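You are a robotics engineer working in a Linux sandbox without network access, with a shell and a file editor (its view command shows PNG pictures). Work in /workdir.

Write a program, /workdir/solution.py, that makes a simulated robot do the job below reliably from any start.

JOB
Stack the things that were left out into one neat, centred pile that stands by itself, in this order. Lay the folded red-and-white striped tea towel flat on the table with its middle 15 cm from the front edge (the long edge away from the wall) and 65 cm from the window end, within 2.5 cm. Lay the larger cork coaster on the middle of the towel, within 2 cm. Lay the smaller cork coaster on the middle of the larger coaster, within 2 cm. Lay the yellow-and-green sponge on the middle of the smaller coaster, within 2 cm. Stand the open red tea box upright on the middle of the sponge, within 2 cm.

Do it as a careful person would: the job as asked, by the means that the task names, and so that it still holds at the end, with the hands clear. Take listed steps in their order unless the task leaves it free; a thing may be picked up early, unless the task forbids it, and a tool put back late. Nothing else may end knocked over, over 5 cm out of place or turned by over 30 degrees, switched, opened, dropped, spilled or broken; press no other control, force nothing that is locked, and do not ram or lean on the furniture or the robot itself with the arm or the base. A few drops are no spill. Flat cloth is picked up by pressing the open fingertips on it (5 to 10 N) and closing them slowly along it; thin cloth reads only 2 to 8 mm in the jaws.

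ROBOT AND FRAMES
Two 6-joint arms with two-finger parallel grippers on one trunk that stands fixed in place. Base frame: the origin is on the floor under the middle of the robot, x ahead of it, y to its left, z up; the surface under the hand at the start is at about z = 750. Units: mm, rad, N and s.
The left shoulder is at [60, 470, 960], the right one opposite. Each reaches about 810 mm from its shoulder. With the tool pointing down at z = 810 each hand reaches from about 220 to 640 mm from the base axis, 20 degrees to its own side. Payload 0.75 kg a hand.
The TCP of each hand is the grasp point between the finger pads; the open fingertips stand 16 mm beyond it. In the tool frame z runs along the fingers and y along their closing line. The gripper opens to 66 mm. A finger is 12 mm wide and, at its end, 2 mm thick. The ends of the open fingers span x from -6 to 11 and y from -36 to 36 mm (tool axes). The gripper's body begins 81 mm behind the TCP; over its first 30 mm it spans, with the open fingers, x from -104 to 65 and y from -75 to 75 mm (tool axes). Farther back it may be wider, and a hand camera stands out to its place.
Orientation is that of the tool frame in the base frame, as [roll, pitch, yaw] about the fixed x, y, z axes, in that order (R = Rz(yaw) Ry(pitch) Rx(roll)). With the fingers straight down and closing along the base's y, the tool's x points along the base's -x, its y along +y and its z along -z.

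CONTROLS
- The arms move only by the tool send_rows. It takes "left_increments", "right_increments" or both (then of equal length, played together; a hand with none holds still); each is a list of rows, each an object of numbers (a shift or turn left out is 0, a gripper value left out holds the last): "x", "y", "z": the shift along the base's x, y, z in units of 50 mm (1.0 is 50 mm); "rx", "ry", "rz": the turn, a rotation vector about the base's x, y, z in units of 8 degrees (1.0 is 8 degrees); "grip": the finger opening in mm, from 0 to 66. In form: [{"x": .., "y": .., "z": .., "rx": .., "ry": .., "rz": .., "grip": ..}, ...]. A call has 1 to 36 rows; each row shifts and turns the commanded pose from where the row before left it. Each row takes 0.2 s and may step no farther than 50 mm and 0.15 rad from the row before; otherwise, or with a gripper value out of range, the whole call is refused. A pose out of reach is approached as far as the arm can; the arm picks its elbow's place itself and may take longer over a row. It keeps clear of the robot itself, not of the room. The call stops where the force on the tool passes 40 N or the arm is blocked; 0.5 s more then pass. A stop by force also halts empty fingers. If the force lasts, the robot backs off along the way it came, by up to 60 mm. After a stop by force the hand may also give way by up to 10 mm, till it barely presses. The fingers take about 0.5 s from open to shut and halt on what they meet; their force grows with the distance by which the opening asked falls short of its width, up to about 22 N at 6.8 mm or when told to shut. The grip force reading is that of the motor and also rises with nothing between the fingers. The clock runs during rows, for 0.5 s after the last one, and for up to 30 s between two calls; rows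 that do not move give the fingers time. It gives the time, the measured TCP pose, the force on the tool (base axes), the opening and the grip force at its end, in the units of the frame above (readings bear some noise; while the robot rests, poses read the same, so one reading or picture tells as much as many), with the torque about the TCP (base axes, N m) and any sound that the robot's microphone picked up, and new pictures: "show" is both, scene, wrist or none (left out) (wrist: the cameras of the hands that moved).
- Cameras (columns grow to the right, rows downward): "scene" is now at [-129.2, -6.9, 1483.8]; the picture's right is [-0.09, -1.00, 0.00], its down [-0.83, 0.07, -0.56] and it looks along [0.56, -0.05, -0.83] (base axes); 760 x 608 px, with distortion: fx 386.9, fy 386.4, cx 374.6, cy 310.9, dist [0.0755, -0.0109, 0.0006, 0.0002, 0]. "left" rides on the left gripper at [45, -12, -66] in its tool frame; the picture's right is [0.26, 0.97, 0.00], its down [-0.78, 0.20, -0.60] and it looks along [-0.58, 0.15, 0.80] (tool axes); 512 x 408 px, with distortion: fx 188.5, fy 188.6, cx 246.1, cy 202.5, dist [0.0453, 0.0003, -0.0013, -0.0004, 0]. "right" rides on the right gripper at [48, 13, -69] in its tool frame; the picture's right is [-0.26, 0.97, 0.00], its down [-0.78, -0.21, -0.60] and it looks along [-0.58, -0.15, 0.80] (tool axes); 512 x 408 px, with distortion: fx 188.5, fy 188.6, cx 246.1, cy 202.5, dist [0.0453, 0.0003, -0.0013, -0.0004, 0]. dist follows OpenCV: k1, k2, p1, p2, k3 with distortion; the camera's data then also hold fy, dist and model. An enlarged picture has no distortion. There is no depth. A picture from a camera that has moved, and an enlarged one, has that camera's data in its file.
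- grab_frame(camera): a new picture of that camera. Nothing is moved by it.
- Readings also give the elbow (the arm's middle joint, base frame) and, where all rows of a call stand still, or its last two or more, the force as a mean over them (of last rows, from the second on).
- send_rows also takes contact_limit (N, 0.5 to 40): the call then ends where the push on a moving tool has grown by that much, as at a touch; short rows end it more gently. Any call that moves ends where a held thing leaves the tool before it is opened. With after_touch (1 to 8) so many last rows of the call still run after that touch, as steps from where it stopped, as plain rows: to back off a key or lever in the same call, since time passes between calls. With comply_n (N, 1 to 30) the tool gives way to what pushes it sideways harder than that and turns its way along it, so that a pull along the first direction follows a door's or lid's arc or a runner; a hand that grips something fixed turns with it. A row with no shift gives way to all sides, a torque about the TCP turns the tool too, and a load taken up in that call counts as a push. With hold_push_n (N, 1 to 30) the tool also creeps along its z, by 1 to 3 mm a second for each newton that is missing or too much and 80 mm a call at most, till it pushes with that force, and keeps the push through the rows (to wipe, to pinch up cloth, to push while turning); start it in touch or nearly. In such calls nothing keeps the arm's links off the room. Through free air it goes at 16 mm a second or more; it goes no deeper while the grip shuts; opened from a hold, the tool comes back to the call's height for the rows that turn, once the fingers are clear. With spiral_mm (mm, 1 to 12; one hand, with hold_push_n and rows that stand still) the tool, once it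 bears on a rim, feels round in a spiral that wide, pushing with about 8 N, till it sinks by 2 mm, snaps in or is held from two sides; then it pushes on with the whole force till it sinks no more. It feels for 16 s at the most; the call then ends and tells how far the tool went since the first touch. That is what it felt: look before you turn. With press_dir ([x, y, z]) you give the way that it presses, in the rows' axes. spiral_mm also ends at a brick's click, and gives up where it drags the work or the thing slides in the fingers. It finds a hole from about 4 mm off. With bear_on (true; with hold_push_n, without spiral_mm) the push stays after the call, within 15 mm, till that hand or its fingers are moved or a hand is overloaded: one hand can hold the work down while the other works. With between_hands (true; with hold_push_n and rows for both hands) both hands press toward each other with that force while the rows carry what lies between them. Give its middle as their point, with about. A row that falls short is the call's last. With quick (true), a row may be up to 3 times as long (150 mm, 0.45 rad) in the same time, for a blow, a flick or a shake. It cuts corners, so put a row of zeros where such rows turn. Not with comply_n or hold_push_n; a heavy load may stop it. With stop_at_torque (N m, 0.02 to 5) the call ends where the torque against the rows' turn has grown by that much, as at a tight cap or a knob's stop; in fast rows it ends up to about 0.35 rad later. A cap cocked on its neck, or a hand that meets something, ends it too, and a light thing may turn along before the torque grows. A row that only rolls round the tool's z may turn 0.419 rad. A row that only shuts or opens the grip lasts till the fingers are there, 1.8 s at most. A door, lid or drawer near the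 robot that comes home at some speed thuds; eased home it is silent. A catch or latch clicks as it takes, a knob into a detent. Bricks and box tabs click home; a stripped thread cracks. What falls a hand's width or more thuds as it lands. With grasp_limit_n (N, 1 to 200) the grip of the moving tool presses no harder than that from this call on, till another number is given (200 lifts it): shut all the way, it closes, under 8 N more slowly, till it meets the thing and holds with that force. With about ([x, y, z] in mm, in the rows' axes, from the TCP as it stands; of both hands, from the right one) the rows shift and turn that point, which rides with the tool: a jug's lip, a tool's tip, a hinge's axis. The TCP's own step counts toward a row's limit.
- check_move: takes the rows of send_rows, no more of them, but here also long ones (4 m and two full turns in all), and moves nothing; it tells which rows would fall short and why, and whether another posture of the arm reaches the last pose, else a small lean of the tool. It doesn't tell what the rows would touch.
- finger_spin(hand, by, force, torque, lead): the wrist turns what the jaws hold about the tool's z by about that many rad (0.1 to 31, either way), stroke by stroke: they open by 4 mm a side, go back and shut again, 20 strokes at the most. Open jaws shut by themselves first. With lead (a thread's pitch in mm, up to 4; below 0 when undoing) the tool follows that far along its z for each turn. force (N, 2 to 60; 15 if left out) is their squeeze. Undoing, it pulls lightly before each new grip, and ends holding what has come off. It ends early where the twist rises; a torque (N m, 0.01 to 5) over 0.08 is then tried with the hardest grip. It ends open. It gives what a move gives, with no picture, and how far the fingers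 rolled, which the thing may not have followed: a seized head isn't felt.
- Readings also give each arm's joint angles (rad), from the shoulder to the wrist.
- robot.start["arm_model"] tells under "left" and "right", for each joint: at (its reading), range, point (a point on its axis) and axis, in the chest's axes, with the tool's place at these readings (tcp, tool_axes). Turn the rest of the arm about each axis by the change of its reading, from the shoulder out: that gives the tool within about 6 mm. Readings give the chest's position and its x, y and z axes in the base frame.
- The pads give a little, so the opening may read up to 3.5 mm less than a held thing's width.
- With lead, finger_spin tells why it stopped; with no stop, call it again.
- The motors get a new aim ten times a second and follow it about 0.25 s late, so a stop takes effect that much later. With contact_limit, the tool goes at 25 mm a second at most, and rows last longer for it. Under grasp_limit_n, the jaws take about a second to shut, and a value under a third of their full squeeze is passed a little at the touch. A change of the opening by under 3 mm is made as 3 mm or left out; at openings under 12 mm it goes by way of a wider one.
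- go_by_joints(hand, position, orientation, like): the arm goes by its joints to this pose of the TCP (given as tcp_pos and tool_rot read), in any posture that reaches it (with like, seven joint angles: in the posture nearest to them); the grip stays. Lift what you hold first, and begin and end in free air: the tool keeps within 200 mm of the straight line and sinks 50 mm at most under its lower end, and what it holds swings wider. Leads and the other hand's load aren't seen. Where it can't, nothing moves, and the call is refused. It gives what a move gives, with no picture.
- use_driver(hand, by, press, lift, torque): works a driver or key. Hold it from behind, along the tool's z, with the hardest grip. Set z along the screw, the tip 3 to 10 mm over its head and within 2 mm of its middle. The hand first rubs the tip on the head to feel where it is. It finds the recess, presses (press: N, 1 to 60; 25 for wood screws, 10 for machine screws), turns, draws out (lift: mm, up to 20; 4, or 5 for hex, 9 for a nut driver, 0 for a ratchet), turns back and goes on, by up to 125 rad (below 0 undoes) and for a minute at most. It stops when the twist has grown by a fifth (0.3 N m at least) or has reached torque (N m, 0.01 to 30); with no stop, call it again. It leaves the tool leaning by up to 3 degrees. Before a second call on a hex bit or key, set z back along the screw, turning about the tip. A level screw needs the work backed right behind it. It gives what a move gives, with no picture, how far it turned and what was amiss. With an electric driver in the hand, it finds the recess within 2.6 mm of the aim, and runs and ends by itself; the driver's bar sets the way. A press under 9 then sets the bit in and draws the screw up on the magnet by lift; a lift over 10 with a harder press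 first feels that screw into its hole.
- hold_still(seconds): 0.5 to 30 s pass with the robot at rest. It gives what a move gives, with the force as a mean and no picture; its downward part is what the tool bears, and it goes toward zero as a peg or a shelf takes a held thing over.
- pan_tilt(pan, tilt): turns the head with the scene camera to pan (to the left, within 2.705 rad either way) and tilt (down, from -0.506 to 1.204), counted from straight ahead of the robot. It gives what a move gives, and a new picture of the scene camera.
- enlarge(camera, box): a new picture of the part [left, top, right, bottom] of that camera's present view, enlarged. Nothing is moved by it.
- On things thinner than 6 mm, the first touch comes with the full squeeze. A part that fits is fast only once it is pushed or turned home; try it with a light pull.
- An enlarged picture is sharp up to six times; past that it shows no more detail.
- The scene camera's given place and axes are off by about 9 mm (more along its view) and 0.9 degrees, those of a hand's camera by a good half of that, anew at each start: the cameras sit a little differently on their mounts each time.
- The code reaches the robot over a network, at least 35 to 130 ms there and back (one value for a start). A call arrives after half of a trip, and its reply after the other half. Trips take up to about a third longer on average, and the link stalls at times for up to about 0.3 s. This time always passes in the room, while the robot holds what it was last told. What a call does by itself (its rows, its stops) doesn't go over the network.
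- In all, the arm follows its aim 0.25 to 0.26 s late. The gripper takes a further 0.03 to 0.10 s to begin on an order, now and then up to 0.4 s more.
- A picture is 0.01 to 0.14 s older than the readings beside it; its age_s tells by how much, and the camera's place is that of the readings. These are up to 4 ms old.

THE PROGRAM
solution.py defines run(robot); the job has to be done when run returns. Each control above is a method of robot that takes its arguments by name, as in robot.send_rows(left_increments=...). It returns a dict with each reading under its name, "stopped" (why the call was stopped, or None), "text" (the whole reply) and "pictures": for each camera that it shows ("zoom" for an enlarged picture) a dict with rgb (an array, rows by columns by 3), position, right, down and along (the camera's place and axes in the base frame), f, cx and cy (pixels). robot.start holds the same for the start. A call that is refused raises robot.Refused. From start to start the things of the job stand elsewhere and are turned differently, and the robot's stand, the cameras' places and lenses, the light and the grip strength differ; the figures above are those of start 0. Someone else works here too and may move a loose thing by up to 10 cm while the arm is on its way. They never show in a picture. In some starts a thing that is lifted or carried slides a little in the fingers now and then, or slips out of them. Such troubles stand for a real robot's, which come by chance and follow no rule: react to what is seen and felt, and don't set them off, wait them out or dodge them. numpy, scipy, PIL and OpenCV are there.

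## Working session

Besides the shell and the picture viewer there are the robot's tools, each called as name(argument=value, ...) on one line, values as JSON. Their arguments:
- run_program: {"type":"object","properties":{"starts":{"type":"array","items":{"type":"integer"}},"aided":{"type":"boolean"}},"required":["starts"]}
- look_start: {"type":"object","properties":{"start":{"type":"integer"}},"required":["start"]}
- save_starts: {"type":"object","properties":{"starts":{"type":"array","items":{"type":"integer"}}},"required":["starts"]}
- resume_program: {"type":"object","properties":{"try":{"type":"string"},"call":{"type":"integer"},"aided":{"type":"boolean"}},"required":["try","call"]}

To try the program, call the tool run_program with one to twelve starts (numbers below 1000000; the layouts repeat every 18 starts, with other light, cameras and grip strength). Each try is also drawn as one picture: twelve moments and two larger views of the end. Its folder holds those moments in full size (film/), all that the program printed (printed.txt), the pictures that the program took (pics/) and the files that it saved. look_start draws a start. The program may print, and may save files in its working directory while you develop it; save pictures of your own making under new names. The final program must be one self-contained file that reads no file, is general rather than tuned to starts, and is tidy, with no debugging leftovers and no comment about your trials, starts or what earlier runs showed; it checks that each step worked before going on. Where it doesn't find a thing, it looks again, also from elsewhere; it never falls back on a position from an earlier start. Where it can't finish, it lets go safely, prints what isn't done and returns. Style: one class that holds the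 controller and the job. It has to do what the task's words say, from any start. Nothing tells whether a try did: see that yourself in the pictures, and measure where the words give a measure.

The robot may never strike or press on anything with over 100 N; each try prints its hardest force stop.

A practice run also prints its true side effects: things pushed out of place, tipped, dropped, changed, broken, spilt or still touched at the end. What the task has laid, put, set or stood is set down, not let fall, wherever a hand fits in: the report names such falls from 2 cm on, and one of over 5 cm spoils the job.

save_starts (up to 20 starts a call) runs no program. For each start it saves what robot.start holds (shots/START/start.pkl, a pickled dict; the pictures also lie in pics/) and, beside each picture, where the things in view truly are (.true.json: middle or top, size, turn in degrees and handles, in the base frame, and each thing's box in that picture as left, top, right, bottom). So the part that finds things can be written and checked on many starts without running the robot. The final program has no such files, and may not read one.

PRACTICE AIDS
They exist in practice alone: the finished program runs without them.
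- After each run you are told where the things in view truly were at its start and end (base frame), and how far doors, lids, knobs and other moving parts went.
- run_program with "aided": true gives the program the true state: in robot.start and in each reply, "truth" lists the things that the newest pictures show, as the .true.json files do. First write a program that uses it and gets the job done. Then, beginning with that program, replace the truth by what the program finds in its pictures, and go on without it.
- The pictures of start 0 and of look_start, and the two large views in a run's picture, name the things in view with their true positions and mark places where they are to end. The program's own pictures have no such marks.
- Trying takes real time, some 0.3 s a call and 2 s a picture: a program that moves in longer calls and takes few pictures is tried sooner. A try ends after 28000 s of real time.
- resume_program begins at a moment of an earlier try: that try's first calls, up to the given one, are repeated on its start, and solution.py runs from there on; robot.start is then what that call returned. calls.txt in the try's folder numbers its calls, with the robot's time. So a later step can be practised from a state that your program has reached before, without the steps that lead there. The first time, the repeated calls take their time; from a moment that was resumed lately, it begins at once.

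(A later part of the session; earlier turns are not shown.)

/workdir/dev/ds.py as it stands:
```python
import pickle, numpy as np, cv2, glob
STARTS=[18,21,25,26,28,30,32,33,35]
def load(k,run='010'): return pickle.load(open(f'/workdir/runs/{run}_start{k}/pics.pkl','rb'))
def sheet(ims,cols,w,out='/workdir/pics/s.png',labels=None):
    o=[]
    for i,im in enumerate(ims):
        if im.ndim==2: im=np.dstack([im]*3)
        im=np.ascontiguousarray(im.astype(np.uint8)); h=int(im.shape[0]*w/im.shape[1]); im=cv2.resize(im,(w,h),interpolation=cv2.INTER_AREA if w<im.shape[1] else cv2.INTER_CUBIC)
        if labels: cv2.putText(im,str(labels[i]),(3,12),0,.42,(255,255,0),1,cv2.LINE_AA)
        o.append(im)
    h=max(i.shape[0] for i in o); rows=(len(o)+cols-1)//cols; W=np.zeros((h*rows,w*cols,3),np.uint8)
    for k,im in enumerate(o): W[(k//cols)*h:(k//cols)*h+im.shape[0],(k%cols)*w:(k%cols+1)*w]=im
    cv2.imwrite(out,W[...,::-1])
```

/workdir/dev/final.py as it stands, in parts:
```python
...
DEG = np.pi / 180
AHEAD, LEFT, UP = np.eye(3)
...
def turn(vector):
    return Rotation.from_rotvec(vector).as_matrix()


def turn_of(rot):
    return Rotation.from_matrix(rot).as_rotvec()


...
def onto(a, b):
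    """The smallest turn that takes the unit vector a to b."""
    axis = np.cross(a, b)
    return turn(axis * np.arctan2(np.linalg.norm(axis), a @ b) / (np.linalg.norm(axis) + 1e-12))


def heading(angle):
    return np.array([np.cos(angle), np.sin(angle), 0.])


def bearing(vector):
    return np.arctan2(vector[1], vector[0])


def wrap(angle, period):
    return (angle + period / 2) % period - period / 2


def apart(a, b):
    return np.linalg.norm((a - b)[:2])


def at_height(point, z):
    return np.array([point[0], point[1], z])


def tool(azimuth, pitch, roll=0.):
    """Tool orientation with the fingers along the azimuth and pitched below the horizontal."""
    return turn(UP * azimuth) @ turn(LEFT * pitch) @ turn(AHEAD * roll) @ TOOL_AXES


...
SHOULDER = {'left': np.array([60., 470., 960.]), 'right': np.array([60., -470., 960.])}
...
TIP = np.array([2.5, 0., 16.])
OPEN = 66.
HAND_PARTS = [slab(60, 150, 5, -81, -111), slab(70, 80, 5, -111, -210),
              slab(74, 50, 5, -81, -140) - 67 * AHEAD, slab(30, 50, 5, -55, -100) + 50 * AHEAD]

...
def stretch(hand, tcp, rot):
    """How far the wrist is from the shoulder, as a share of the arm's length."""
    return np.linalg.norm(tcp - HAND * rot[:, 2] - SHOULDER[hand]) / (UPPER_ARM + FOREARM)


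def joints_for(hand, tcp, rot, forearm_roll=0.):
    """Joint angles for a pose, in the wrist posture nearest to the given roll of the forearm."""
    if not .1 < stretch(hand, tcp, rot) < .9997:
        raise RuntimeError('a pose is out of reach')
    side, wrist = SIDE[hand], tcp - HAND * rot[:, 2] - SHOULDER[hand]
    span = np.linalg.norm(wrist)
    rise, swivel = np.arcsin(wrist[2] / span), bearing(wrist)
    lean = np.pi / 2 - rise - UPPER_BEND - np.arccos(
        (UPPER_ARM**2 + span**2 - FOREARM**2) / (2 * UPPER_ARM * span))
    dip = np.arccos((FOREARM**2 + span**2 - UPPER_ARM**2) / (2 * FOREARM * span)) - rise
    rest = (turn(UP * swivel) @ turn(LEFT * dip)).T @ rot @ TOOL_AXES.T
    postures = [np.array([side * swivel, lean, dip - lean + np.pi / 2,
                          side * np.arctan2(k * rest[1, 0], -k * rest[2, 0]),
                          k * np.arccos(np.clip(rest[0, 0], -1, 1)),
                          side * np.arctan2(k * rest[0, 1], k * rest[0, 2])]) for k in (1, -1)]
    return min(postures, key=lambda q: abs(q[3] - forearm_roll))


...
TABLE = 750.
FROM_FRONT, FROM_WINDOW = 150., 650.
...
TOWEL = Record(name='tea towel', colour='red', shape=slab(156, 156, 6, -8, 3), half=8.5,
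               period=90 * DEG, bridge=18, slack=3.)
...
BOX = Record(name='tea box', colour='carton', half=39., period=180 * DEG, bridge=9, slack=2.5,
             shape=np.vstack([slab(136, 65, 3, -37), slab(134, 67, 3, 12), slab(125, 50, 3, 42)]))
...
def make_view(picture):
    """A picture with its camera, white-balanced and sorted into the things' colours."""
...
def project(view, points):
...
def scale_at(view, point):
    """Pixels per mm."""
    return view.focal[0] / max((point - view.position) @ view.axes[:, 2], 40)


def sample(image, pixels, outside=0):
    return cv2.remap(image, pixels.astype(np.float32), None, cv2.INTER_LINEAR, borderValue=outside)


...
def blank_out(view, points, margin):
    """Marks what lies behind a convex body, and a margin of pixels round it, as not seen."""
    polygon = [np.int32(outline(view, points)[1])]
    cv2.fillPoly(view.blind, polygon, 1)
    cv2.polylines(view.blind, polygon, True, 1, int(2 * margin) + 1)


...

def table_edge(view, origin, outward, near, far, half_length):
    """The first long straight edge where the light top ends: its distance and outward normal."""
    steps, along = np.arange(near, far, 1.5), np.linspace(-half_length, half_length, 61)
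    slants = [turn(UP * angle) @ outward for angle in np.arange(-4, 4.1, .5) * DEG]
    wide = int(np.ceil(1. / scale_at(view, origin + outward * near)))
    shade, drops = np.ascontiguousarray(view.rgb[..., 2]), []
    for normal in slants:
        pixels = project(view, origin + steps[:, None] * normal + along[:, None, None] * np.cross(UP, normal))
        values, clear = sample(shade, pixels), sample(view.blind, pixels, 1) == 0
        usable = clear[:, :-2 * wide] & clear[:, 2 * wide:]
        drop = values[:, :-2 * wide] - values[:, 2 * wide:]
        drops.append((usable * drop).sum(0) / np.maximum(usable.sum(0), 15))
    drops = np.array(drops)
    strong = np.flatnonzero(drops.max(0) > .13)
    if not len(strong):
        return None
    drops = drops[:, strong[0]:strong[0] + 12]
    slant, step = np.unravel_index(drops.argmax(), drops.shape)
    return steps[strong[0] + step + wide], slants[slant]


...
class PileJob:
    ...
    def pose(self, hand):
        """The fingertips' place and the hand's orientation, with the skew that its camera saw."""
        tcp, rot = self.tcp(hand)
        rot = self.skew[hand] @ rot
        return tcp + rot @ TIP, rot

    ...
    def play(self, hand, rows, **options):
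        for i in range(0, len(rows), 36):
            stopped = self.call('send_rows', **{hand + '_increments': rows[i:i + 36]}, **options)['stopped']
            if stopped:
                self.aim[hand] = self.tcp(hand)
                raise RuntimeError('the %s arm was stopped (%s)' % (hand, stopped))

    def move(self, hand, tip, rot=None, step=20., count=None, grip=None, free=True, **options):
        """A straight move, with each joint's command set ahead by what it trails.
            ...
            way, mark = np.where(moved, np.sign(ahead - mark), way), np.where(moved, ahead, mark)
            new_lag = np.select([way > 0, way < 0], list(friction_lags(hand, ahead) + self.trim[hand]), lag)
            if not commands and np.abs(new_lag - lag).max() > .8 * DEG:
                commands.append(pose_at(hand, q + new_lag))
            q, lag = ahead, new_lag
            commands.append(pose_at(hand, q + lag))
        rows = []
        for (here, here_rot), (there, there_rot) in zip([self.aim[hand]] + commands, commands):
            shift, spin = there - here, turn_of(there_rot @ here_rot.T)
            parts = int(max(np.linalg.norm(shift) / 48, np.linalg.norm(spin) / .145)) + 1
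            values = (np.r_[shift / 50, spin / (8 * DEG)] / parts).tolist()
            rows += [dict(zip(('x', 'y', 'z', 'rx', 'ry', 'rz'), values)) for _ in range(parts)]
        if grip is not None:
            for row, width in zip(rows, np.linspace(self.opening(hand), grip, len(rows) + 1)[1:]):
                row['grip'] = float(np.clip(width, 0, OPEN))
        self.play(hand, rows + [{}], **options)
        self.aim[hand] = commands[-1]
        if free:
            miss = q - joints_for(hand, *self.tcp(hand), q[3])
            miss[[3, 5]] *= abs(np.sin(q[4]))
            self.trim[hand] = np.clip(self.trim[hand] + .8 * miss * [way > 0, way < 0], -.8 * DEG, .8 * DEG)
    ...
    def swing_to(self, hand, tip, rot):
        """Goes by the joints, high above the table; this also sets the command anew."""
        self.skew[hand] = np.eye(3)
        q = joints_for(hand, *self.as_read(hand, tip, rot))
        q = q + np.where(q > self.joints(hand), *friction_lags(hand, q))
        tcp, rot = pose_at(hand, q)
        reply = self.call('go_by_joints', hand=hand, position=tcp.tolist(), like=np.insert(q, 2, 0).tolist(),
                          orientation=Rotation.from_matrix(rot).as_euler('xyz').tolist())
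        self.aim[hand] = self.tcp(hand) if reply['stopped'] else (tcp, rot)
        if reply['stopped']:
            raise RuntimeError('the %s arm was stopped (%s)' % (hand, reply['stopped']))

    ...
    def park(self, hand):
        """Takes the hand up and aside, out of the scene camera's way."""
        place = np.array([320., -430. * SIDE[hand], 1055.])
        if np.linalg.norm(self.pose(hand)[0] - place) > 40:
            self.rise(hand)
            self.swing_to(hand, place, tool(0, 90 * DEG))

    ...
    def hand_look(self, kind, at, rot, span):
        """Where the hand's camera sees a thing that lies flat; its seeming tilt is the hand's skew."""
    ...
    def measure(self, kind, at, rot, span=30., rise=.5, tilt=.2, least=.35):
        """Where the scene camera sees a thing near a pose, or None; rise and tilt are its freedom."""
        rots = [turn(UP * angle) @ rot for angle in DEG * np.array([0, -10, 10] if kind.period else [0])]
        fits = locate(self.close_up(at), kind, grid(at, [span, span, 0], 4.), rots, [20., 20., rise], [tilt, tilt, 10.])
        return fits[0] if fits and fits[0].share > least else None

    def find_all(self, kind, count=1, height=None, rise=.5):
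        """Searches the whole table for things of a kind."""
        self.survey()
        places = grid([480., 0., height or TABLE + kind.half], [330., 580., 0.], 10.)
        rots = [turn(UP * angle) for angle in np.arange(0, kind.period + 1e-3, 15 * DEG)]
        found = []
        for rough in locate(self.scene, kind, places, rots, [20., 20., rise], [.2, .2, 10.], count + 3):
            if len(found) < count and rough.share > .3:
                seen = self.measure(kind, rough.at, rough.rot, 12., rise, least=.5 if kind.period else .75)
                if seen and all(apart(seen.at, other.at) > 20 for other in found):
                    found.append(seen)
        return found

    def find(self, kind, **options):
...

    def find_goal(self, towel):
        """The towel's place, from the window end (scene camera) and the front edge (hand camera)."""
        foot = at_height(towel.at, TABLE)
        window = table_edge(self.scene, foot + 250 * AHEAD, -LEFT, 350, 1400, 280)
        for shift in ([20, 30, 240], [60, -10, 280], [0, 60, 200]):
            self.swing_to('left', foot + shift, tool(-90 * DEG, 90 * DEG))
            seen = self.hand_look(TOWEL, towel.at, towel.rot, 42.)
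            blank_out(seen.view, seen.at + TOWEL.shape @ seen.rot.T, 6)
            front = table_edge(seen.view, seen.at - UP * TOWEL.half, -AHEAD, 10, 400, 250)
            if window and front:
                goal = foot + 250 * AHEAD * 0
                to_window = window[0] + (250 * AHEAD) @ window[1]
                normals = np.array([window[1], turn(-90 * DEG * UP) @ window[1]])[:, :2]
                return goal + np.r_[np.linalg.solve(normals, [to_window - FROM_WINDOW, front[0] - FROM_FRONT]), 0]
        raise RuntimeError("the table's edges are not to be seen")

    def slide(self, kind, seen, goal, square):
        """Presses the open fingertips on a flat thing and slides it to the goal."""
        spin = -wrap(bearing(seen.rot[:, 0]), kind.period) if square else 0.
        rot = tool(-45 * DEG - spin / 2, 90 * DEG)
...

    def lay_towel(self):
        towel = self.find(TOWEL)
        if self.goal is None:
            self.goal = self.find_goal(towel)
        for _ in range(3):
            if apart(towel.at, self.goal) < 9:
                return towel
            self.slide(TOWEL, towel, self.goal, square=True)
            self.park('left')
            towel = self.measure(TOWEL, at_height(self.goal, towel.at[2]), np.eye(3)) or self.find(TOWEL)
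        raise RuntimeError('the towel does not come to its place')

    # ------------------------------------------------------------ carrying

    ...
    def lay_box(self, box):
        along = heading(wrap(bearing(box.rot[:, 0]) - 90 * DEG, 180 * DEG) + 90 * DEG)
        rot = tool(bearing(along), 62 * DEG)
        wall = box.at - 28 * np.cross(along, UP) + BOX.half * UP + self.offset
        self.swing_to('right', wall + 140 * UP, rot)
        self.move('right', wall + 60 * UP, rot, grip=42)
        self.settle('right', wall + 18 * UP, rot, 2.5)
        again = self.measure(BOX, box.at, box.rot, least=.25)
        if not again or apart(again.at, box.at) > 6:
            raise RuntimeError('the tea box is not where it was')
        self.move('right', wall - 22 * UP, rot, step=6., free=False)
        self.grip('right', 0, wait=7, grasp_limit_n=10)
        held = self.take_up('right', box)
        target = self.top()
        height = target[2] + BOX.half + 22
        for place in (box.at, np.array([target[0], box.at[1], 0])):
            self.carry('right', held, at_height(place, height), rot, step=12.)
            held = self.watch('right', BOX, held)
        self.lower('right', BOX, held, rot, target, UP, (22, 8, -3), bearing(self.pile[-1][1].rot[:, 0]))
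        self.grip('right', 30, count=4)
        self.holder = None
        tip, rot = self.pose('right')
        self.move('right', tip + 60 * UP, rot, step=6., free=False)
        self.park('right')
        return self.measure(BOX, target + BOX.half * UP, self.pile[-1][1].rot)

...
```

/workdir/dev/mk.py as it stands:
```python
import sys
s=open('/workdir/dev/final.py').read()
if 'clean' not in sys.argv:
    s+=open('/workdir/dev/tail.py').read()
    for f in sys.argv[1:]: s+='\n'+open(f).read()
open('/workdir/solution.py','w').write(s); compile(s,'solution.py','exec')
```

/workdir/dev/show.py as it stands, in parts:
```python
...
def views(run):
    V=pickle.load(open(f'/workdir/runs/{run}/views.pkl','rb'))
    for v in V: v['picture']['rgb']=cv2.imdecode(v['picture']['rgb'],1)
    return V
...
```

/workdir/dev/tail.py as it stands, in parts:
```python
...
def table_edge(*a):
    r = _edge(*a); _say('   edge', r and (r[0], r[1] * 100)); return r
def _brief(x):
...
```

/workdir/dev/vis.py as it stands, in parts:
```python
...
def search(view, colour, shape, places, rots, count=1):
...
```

View /workdir/pics/s.png

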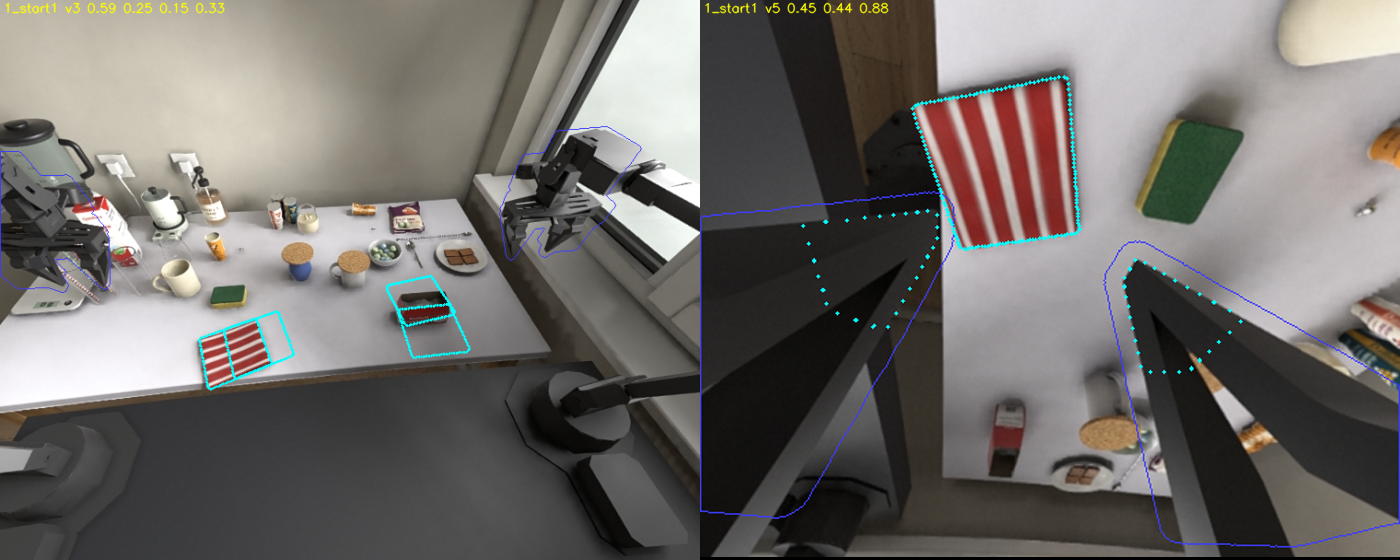

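```bash
cd /workdir; cat > /tmp/ed.py <<'EOF'
import re
P='/workdir/dev/final.py'
def rep(a,b,n=1):
    s=open(P).read(); assert s.count(a)>=1,('missing',a[:60]); assert n==0 or s.count(a)==n,('count',s.count(a),a[:60]); open(P,'w').write(s.replace(a,b))
def fn(name,new):
    """replace a def (module level or method) by new text"""
    s=open(P).read(); m=re.search(r'^( *)def %s\(.*\n'%name,s,re.M); assert m,name; ind=m.group(1)
    e=re.compile(r'\n+(?= {0,%d}[^ \n)])'%len(ind)).search(s,m.end()); end=e.start()+1 if e else len(s)
    new=new.strip('\n')
    if not new: end=e.end()
    open(P,'w').write(s[:m.start()]+(new+'\n' if new else '')+s[end:])
EOF
cp /tmp/ed.py dev/ed.py
cat > /tmp/e1.py <<'EOF'
import sys; sys.path.insert(0,'/workdir/dev')
from ed import *
fn('table_edge','''
def table_edge(view, origin, outward, far, half_length):
    """The first long straight edge where the light top ends: a point on it and its normal."""
    steps, along = np.arange(0, far, 1.5), np.linspace(-half_length, half_length, 61)
    slants = [turn(UP * angle) @ outward for angle in np.arange(-7, 7.1, .5) * DEG]
    wide = int(np.ceil(1.2 / scale_at(view, origin)))
    shade, drops = np.ascontiguousarray(view.rgb[..., 2]), []
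    for normal in slants:
        pixels = project(view, origin + steps[:, None] * normal + along[:, None, None] * np.cross(UP, normal))
        values = np.ma.masked_array(sample(shade, pixels), sample(view.blind, pixels, 1) > 0)
        drop = values[:, :-2 * wide] - values[:, 2 * wide:]
        drops.append(np.ma.median(drop, 0).filled(0) * (drop.count(0) > 15))
    drops = np.array(drops)
    strong = np.flatnonzero(drops.max(0) > .13)
    if not len(strong):
        raise RuntimeError("the table's edge is not to be seen")
    drops = drops[:, strong[0]:strong[0] + 3 * wide + 2]
    slant, step = np.unravel_index(drops.argmax(), drops.shape)
    return Record(at=origin + steps[strong[0] + step + wide] * slants[slant], normal=slants[slant])
''')
fn('find_goal','''
    def find_goal(self, towel):
        """The towel's place, measured from the table's window end and front edge.

        Where the robot's own stand may hide the front edge, the hand's camera looks at it.
        """
        window = table_edge(self.scene, np.array([towel.at[0] + 200, 0, TABLE]), -LEFT, 1100, 250)
        front = table_edge(self.scene, np.array([towel.at[0] + 50, 0, TABLE]), -AHEAD, 500, 400)
        if front.at[0] < STAND_SHADOW:
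            self.swing_to('left', towel.at + [40, 30, 240], tool(-90 * DEG, 90 * DEG))
            seen = self.hand_look(TOWEL, towel.at, towel.rot, 42.)
            blank_out(seen.view, seen.at + TOWEL.shape @ seen.rot.T, 6)
            edge = table_edge(seen.view, seen.at - UP * TOWEL.half, -AHEAD, 400, 250)
            self.park('left')
            front.at = self.confirm(TOWEL, towel, 5).at + front.normal * apart(edge.at, seen.at)
        normals = np.array([window.normal, front.normal])
        reaches = [window.at @ window.normal - FROM_WINDOW, front.at @ front.normal - FROM_FRONT]
        return np.r_[np.linalg.solve(normals[:, :2], reaches), TABLE]
''')
fn('slide','''
    def slide(self, kind, seen, goal, spin=0.):
        """Presses the open fingertips on a flat thing and slides it to the goal, turning it by spin."""
        rot = tool(bearing(goal - SHOULDER['left']) - spin, 78 * DEG)
        top = seen.at + self.offset + kind.half * UP
        self.swing_to('left', top + 140 * UP, rot)
        self.move('left', top + 12 * UP, rot, grip=OPEN)
        seen = self.confirm(kind, seen, 10)
        pressing = dict(hold_push_n=6, press_dir=[0, 0, -1])
        try:
            self.play('left', [{}] * 8, **pressing)
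            for _ in range(3):
                tip, rot = self.pose('left')
                self.play('left', rows_for(at_height(goal - seen.at, 0), UP * spin, 10.) + [{}], **pressing)
                moved = at_height(self.pose('left')[0] - tip, 0)
                seen, spin = self.measure(kind, seen.at + moved, turn(UP * spin) @ seen.rot, least=.25), 0.
                if not seen or apart(seen.at, goal) < 5:
                    break
        finally:
            self.lift_off('left')
''')
fn('lay_towel','''
    def lay_towel(self):
        towel = self.find(TOWEL)
        if self.goal is None:
            self.goal = self.find_goal(towel)
        for _ in range(3):
            if apart(towel.at, self.goal) < 10:
                return towel
            self.slide(TOWEL, towel, self.goal, -wrap(bearing(towel.rot[:, 0]), TOWEL.period))
            self.park('left')
            towel = self.measure(TOWEL, at_height(self.goal, towel.at[2]), np.eye(3)) or self.find(TOWEL)
        raise RuntimeError('the towel does not come to its place')
''')
fn('rise','''
    def lift_off(self, hand):
        """Lifts a pressing hand, whose command has crept, and sets the command anew."""
        start = self.pose(hand)[0][2]
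        for _ in range(4):
            if self.pose(hand)[0][2] < start + 60:
                self.play(hand, rows_for(50 * UP, np.zeros(3), 10.))
        tip, rot = self.pose(hand)
        self.swing_to(hand, in_reach(hand, tip + 40 * UP, rot), rot)

    def rise(self, hand, height=950.):
        tip, rot = self.pose(hand)
        if tip[2] < height - 30:
            self.move(hand, in_reach(hand, at_height(tip, height), rot), step=25., free=False)
''')
rep('''def joints_for(hand''','''def in_reach(hand, tip, rot):
    """The fingertips' place, drawn toward the shoulder as far as the arm needs."""
    while stretch(hand, tip - rot @ TIP, rot) > .975:
        tip = tip + 5 * heading(bearing(SHOULDER[hand] - tip))
    return tip


def rows_for(shift, spin, step):
    """Equal rows that make up a shift and a turn."""
    count = int(max(np.linalg.norm(shift) / step, np.linalg.norm(spin) / .145)) + 1
    values = (np.r_[shift / 50, spin / (8 * DEG)] / count).tolist()
    return [dict(zip(('x', 'y', 'z', 'rx', 'ry', 'rz'), values)) for _ in range(count)]


def joints_for(hand''')
rep('''            shift, spin = there - here, turn_of(there_rot @ here_rot.T)
            parts = int(max(np.linalg.norm(shift) / 48, np.linalg.norm(spin) / .145)) + 1
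            values = (np.r_[shift / 50, spin / (8 * DEG)] / parts).tolist()
            rows += [dict(zip(('x', 'y', 'z', 'rx', 'ry', 'rz'), values)) for _ in range(parts)]
''','''            rows += rows_for(there - here, turn_of(there_rot @ here_rot.T), 48.)
''')
rep('''    def find_all(self''','''    def confirm(self, kind, seen, within):
        """Looks once more at a thing, as someone may have moved it."""
        again = self.measure(kind, seen.at, seen.rot, least=.25)
        if not again or apart(again.at, seen.at) > within:
            raise RuntimeError('the %s is not where it was' % kind.name)
        return again

    def find_all(self''')
rep('''        again = self.measure(BOX, box.at, box.rot, least=.25)
        if not again or apart(again.at, box.at) > 6:
            raise RuntimeError('the tea box is not where it was')
''','''        self.confirm(BOX, box, 6)
''')
rep('''OPEN = 66.
''','''OPEN = 66.
STAND_SHADOW = 228.
''')
rep('''        """Goes by the joints, high above the table; this also sets the command anew."""
        self.skew[hand] = np.eye(3)
''','''        """Goes by the joints, high above the table; this also sets the command anew."""
        if np.linalg.norm(self.pose(hand)[0] - tip) > 80:
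            self.skew[hand] = np.eye(3)
''')
EOF
python3 /tmp/e1.py
sed -i "s/r = _edge(\*a); _say('   edge', r and (r\[0\], r\[1\] \* 100)); return r/r = _edge(*a); _say('   edge', r.at, r.normal * 100); return r/" dev/tail.py
cat > dev/t5.py <<'EOF'
import sys,time; sys.path.insert(0,'/workdir/dev')
from ds import *; from final import *; import show
np.set_printoptions(precision=1,suppress=True,linewidth=200)
cams=pickle.load(open('/workdir/dev/cams.pkl','rb'))
for k in STARTS:
    P=load(k); T=P[1]['truth']; v=make_view(P[1]); v.position,F=cams[k]; v.axes=F@v.axes; x0=[t for t in T if t['name']=='table'][0]['top'][0]-380
    c=np.array([t for t in T if 'towel' in t['name']][0]['centre']); t0=time.time()
    w=table_edge(v,np.array([c[0]+200,0,TABLE]),-LEFT,1100,250); f=table_edge(v,np.array([c[0]+50,0,TABLE]),-AHEAD,500,400)
    print(k,x0,w.at,w.normal*100,f.at,f.normal*100,'%.1f'%(time.time()-t0))
V=show.views('011_start1')[5]; v=make_view(V['picture']); v.position,v.axes=V['cam']; F=V['fits'][-1]; v.blind=np.unpackbits(V['blind'])[:v.blind.size].reshape(v.blind.shape).astype(np.float32)
tcp=np.array(V['state']['left_tcp_pos']); fix=onto(F['rot'][:,2],UP); v.position,v.axes=tcp+fix@(v.position-tcp),fix@v.axes; at=tcp+fix@(F['at']-tcp)
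blank_out(v,at+TOWEL.shape@(fix@F['rot']).T,6); e=table_edge(v,at-UP*8.5,-AHEAD,400,250); print(apart(e.at,at),e.normal*100)
EOF
python3 dev/t5.py; python3 dev/mk.py
```

```text
18 200.0 [ 489.  -598.5  750. ] [   0. -100.    0.] [216.    1.1 750. ] [-100.     0.9    0. ] 0.2
21 250.0 [ 580.2 -598.5  750. ] [   0.9 -100.     0. ] [251.   -1.5 750. ] [-100.    -0.9    0. ] 0.2
25 250.0 [ 575.2 -598.5  750. ] [   0.9 -100.     0. ] [250.5   0.  750. ] [-100.    0.    0.] 0.2
26 250.0 [ 512.  -598.5  750. ] [   0. -100.    0.] [249.5   0.  750. ] [-100.    0.    0.] 0.2
28 300.0 [ 602.  -598.5  750. ] [   0. -100.    0.] [299.   0. 750.] [-100.    0.    0.] 0.2
30 200.0 [ 553.  -598.5  750. ] [   0. -100.    0.] [214.    1.6 750. ] [-100.     0.9    0. ] 0.2
32 250.0 [ 611.  -598.5  750. ] [   0. -100.    0.] [249.5   0.  750. ] [-100.    0.    0.] 0.2
33 300.0 [ 578.  -598.5  750. ] [   0. -100.    0.] [299.   0. 750.] [-100.    0.    0.] 0.2
35 250.0 [ 573.  -598.5  750. ] [   0. -100.    0.] [250.5   0.  750. ] [-100.    0.    0.] 0.2
63.00000000000001 [-100.    -2.6    0. ]
```

```bash
cd /workdir; cat >> dev/t5.py <<'EOF'
im=V['picture']['rgb'].copy()
for p in project(v,e.at+np.linspace(-250,250,61)[:,None]*np.cross(UP,e.normal)): cv2.circle(im,tuple(np.int32(p)),1,(0,255,0),-1)
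for p in project(v,at+TOWEL.shape@(fix@F['rot']).T): cv2.circle(im,tuple(np.int32(p)),1,(0,255,255),-1)
cv2.circle(im,tuple(np.int32(project(v,at))),2,(0,0,255),-1)
print(v.position,at,e.at)
sheet([im,v.blind*255],2,600)
EOF
python3 dev/t5.py | tail -1
```

```text
[ 344.2  314.2 1070.3] [314.4 255.2 757.5] [251.4 253.5 749. ]
```

View /workdir/pics/s.png

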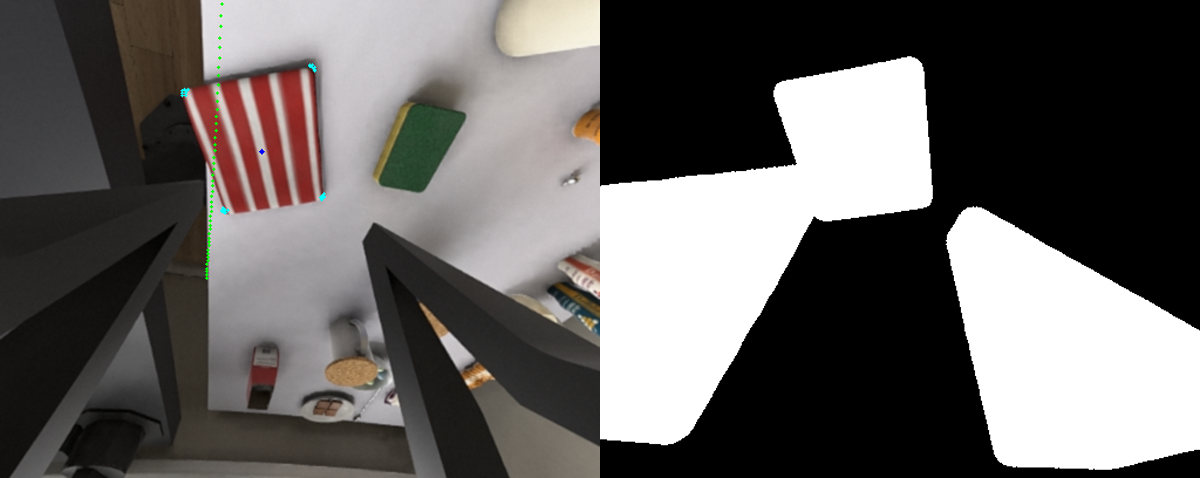

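```bash
cd /workdir; cat > /tmp/e1.py <<'EOF'
import sys; sys.path.insert(0,'/workdir/dev')
from ed import *
rep("self.swing_to('left', towel.at + [40, 30, 240], tool(-90 * DEG, 90 * DEG))","self.swing_to('left', np.array([front.at[0] + 45, towel.at[1], 990.]), tool(-15 * DEG, 85 * DEG))")
rep("-AHEAD, 400, 250)\n","-AHEAD, 400, 200)\n")
EOF
python3 /tmp/e1.py; grep -n "def hand_view" -A 22 dev/final.py; python3 dev/mk.py
```

```text
501:    def hand_view(self):
502-        """A picture of the left hand's camera, whose place is first found from the fingers in it."""
503-        view = make_view(self.call('grab_frame', camera='left')['pictures']['left'])
504-        tcp, rot = self.tcp('left')
505-        view.position, view.axes = self.mount or (rot.T @ (view.position - tcp), rot.T @ view.axes)
506-        if self.mount is None:
507-            seen = Record(at=np.zeros(3), rot=np.eye(3))
508-            for _ in range(2):
509-                seen = fit(view, view.colours['finger'].astype(np.float32), fingers(self.opening('left'), 30),
510-                           seen.at, np.eye(3), 6., .3, .5, gap=1.)
511-            view.position, view.axes = seen.rot.T @ (view.position - seen.at), seen.rot.T @ view.axes
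512-            if seen.share > .45:
513-                self.mount = view.position, view.axes
514-        for finger in fingers(self.opening('left'), 60):
515-            blank_out(view, finger, 3 if self.mount else 12)
516-        rot = self.skew['left'] @ rot
517-        view.position, view.axes = tcp + rot @ view.position, rot @ view.axes
518-        return view
519-
520-    def hand_look(self, kind, at, rot, span):
521-        """Where the hand's camera sees a thing that lies flat; its seeming tilt is the hand's skew."""
522-        view = self.hand_view()
523-        fits = locate(view, kind, grid(at, [span, span, span / 2], span / 7), [rot], 15., [3., 3., 6.])
```

run_program(starts=[0], aided=true)

```text
start 0: the program ran to its end; ended at 206 s after 139 calls; force stops 0; side effects: none; picture: runs/012_start0/film.png
truly, at the start (base frame, mm): folded tea towel middle [289.0, 324.0, 758.0], turned 66.0 degrees; table top [580.0, 150.0, 750.0], turned -90.0 degrees; coaster middle [500.0, -100.0, 848.0], turned -90.0 degrees; coaster middle [550.0, 70.0, 853.0], turned -90.0 degrees; sponge middle [575.0, 260.0, 766.0]; tea box middle [395.0, -156.0, 789.0], turned -90.0 degrees; mug middle [510.0, -82.0, 797.0], turned 90.0 degrees; milk jug middle [568.0, 70.0, 800.0], turned 0.0 degrees; mug middle [520.0, 445.0, 797.0], turned 110.0 degrees; green ice cream ball middle [581.0, -188.0, 779.0], turned -50.0 degrees; blue ice cream ball middle [563.0, -220.0, 779.0], turned -10.0 degrees; blue ice cream ball middle [580.0, -208.0, 767.0], turned 110.0 degrees; green ice cream ball middle [578.0, -233.0, 767.0], turned 150.0 degrees; green ice cream ball middle [618.0, -188.0, 779.0], turned -90.0 degrees; small bowl middle [600.0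, -220.0, 773.0], turned -90.0 degrees; green ice cream ball middle [600.0, -220.0, 767.0], turned -90.0 degrees
truly, at the end (base frame, mm): folded tea towel middle [349.0, 53.0, 758.0], turned 89.0 degrees; table top [580.0, 150.0, 750.0], turned -90.0 degrees; coaster middle [350.0, 56.0, 769.0], turned -77.0 degrees; coaster middle [375.0, 50.0, 775.0], turned -92.0 degrees; sponge middle [346.0, 54.0, 794.0]; tea box middle [339.0, 49.0, 849.0], turned -92.0 degrees; mug middle [520.0, 445.0, 797.0], turned 110.0 degrees; paper straw middle [522.0, 631.0, 858.0], turned -84.0 degrees; paper straw middle [535.0, 635.0, 858.0], turned -50.0 degrees; tall glass middle [540.0, 550.0, 825.0], turned -90.0 degrees; cocoa biscuit middle [555.0, -459.0, 761.0], turned -90.0 degrees; paper straw middle [548.0, 671.0, 858.0], turned 15.0 degrees; paper straw middle [542.0, 682.0, 858.0], turned 48.0 degrees; pint glass middle [519.0, 661.0, 825.0], turned -90.0 degrees; cocoa biscuit middle [555.0, -511.0, 761.0], turned -86.0 degrees; side plate middle [575.0, -485.0, 760.0], turned -90.0 degrees
truly, parts that move: syrup pump slides from 0 (shut) to 13 (open) mm: -0 at the start, -0 to -0 on the way, -0 at the end
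Trying again: the tea towel is not where it was
```

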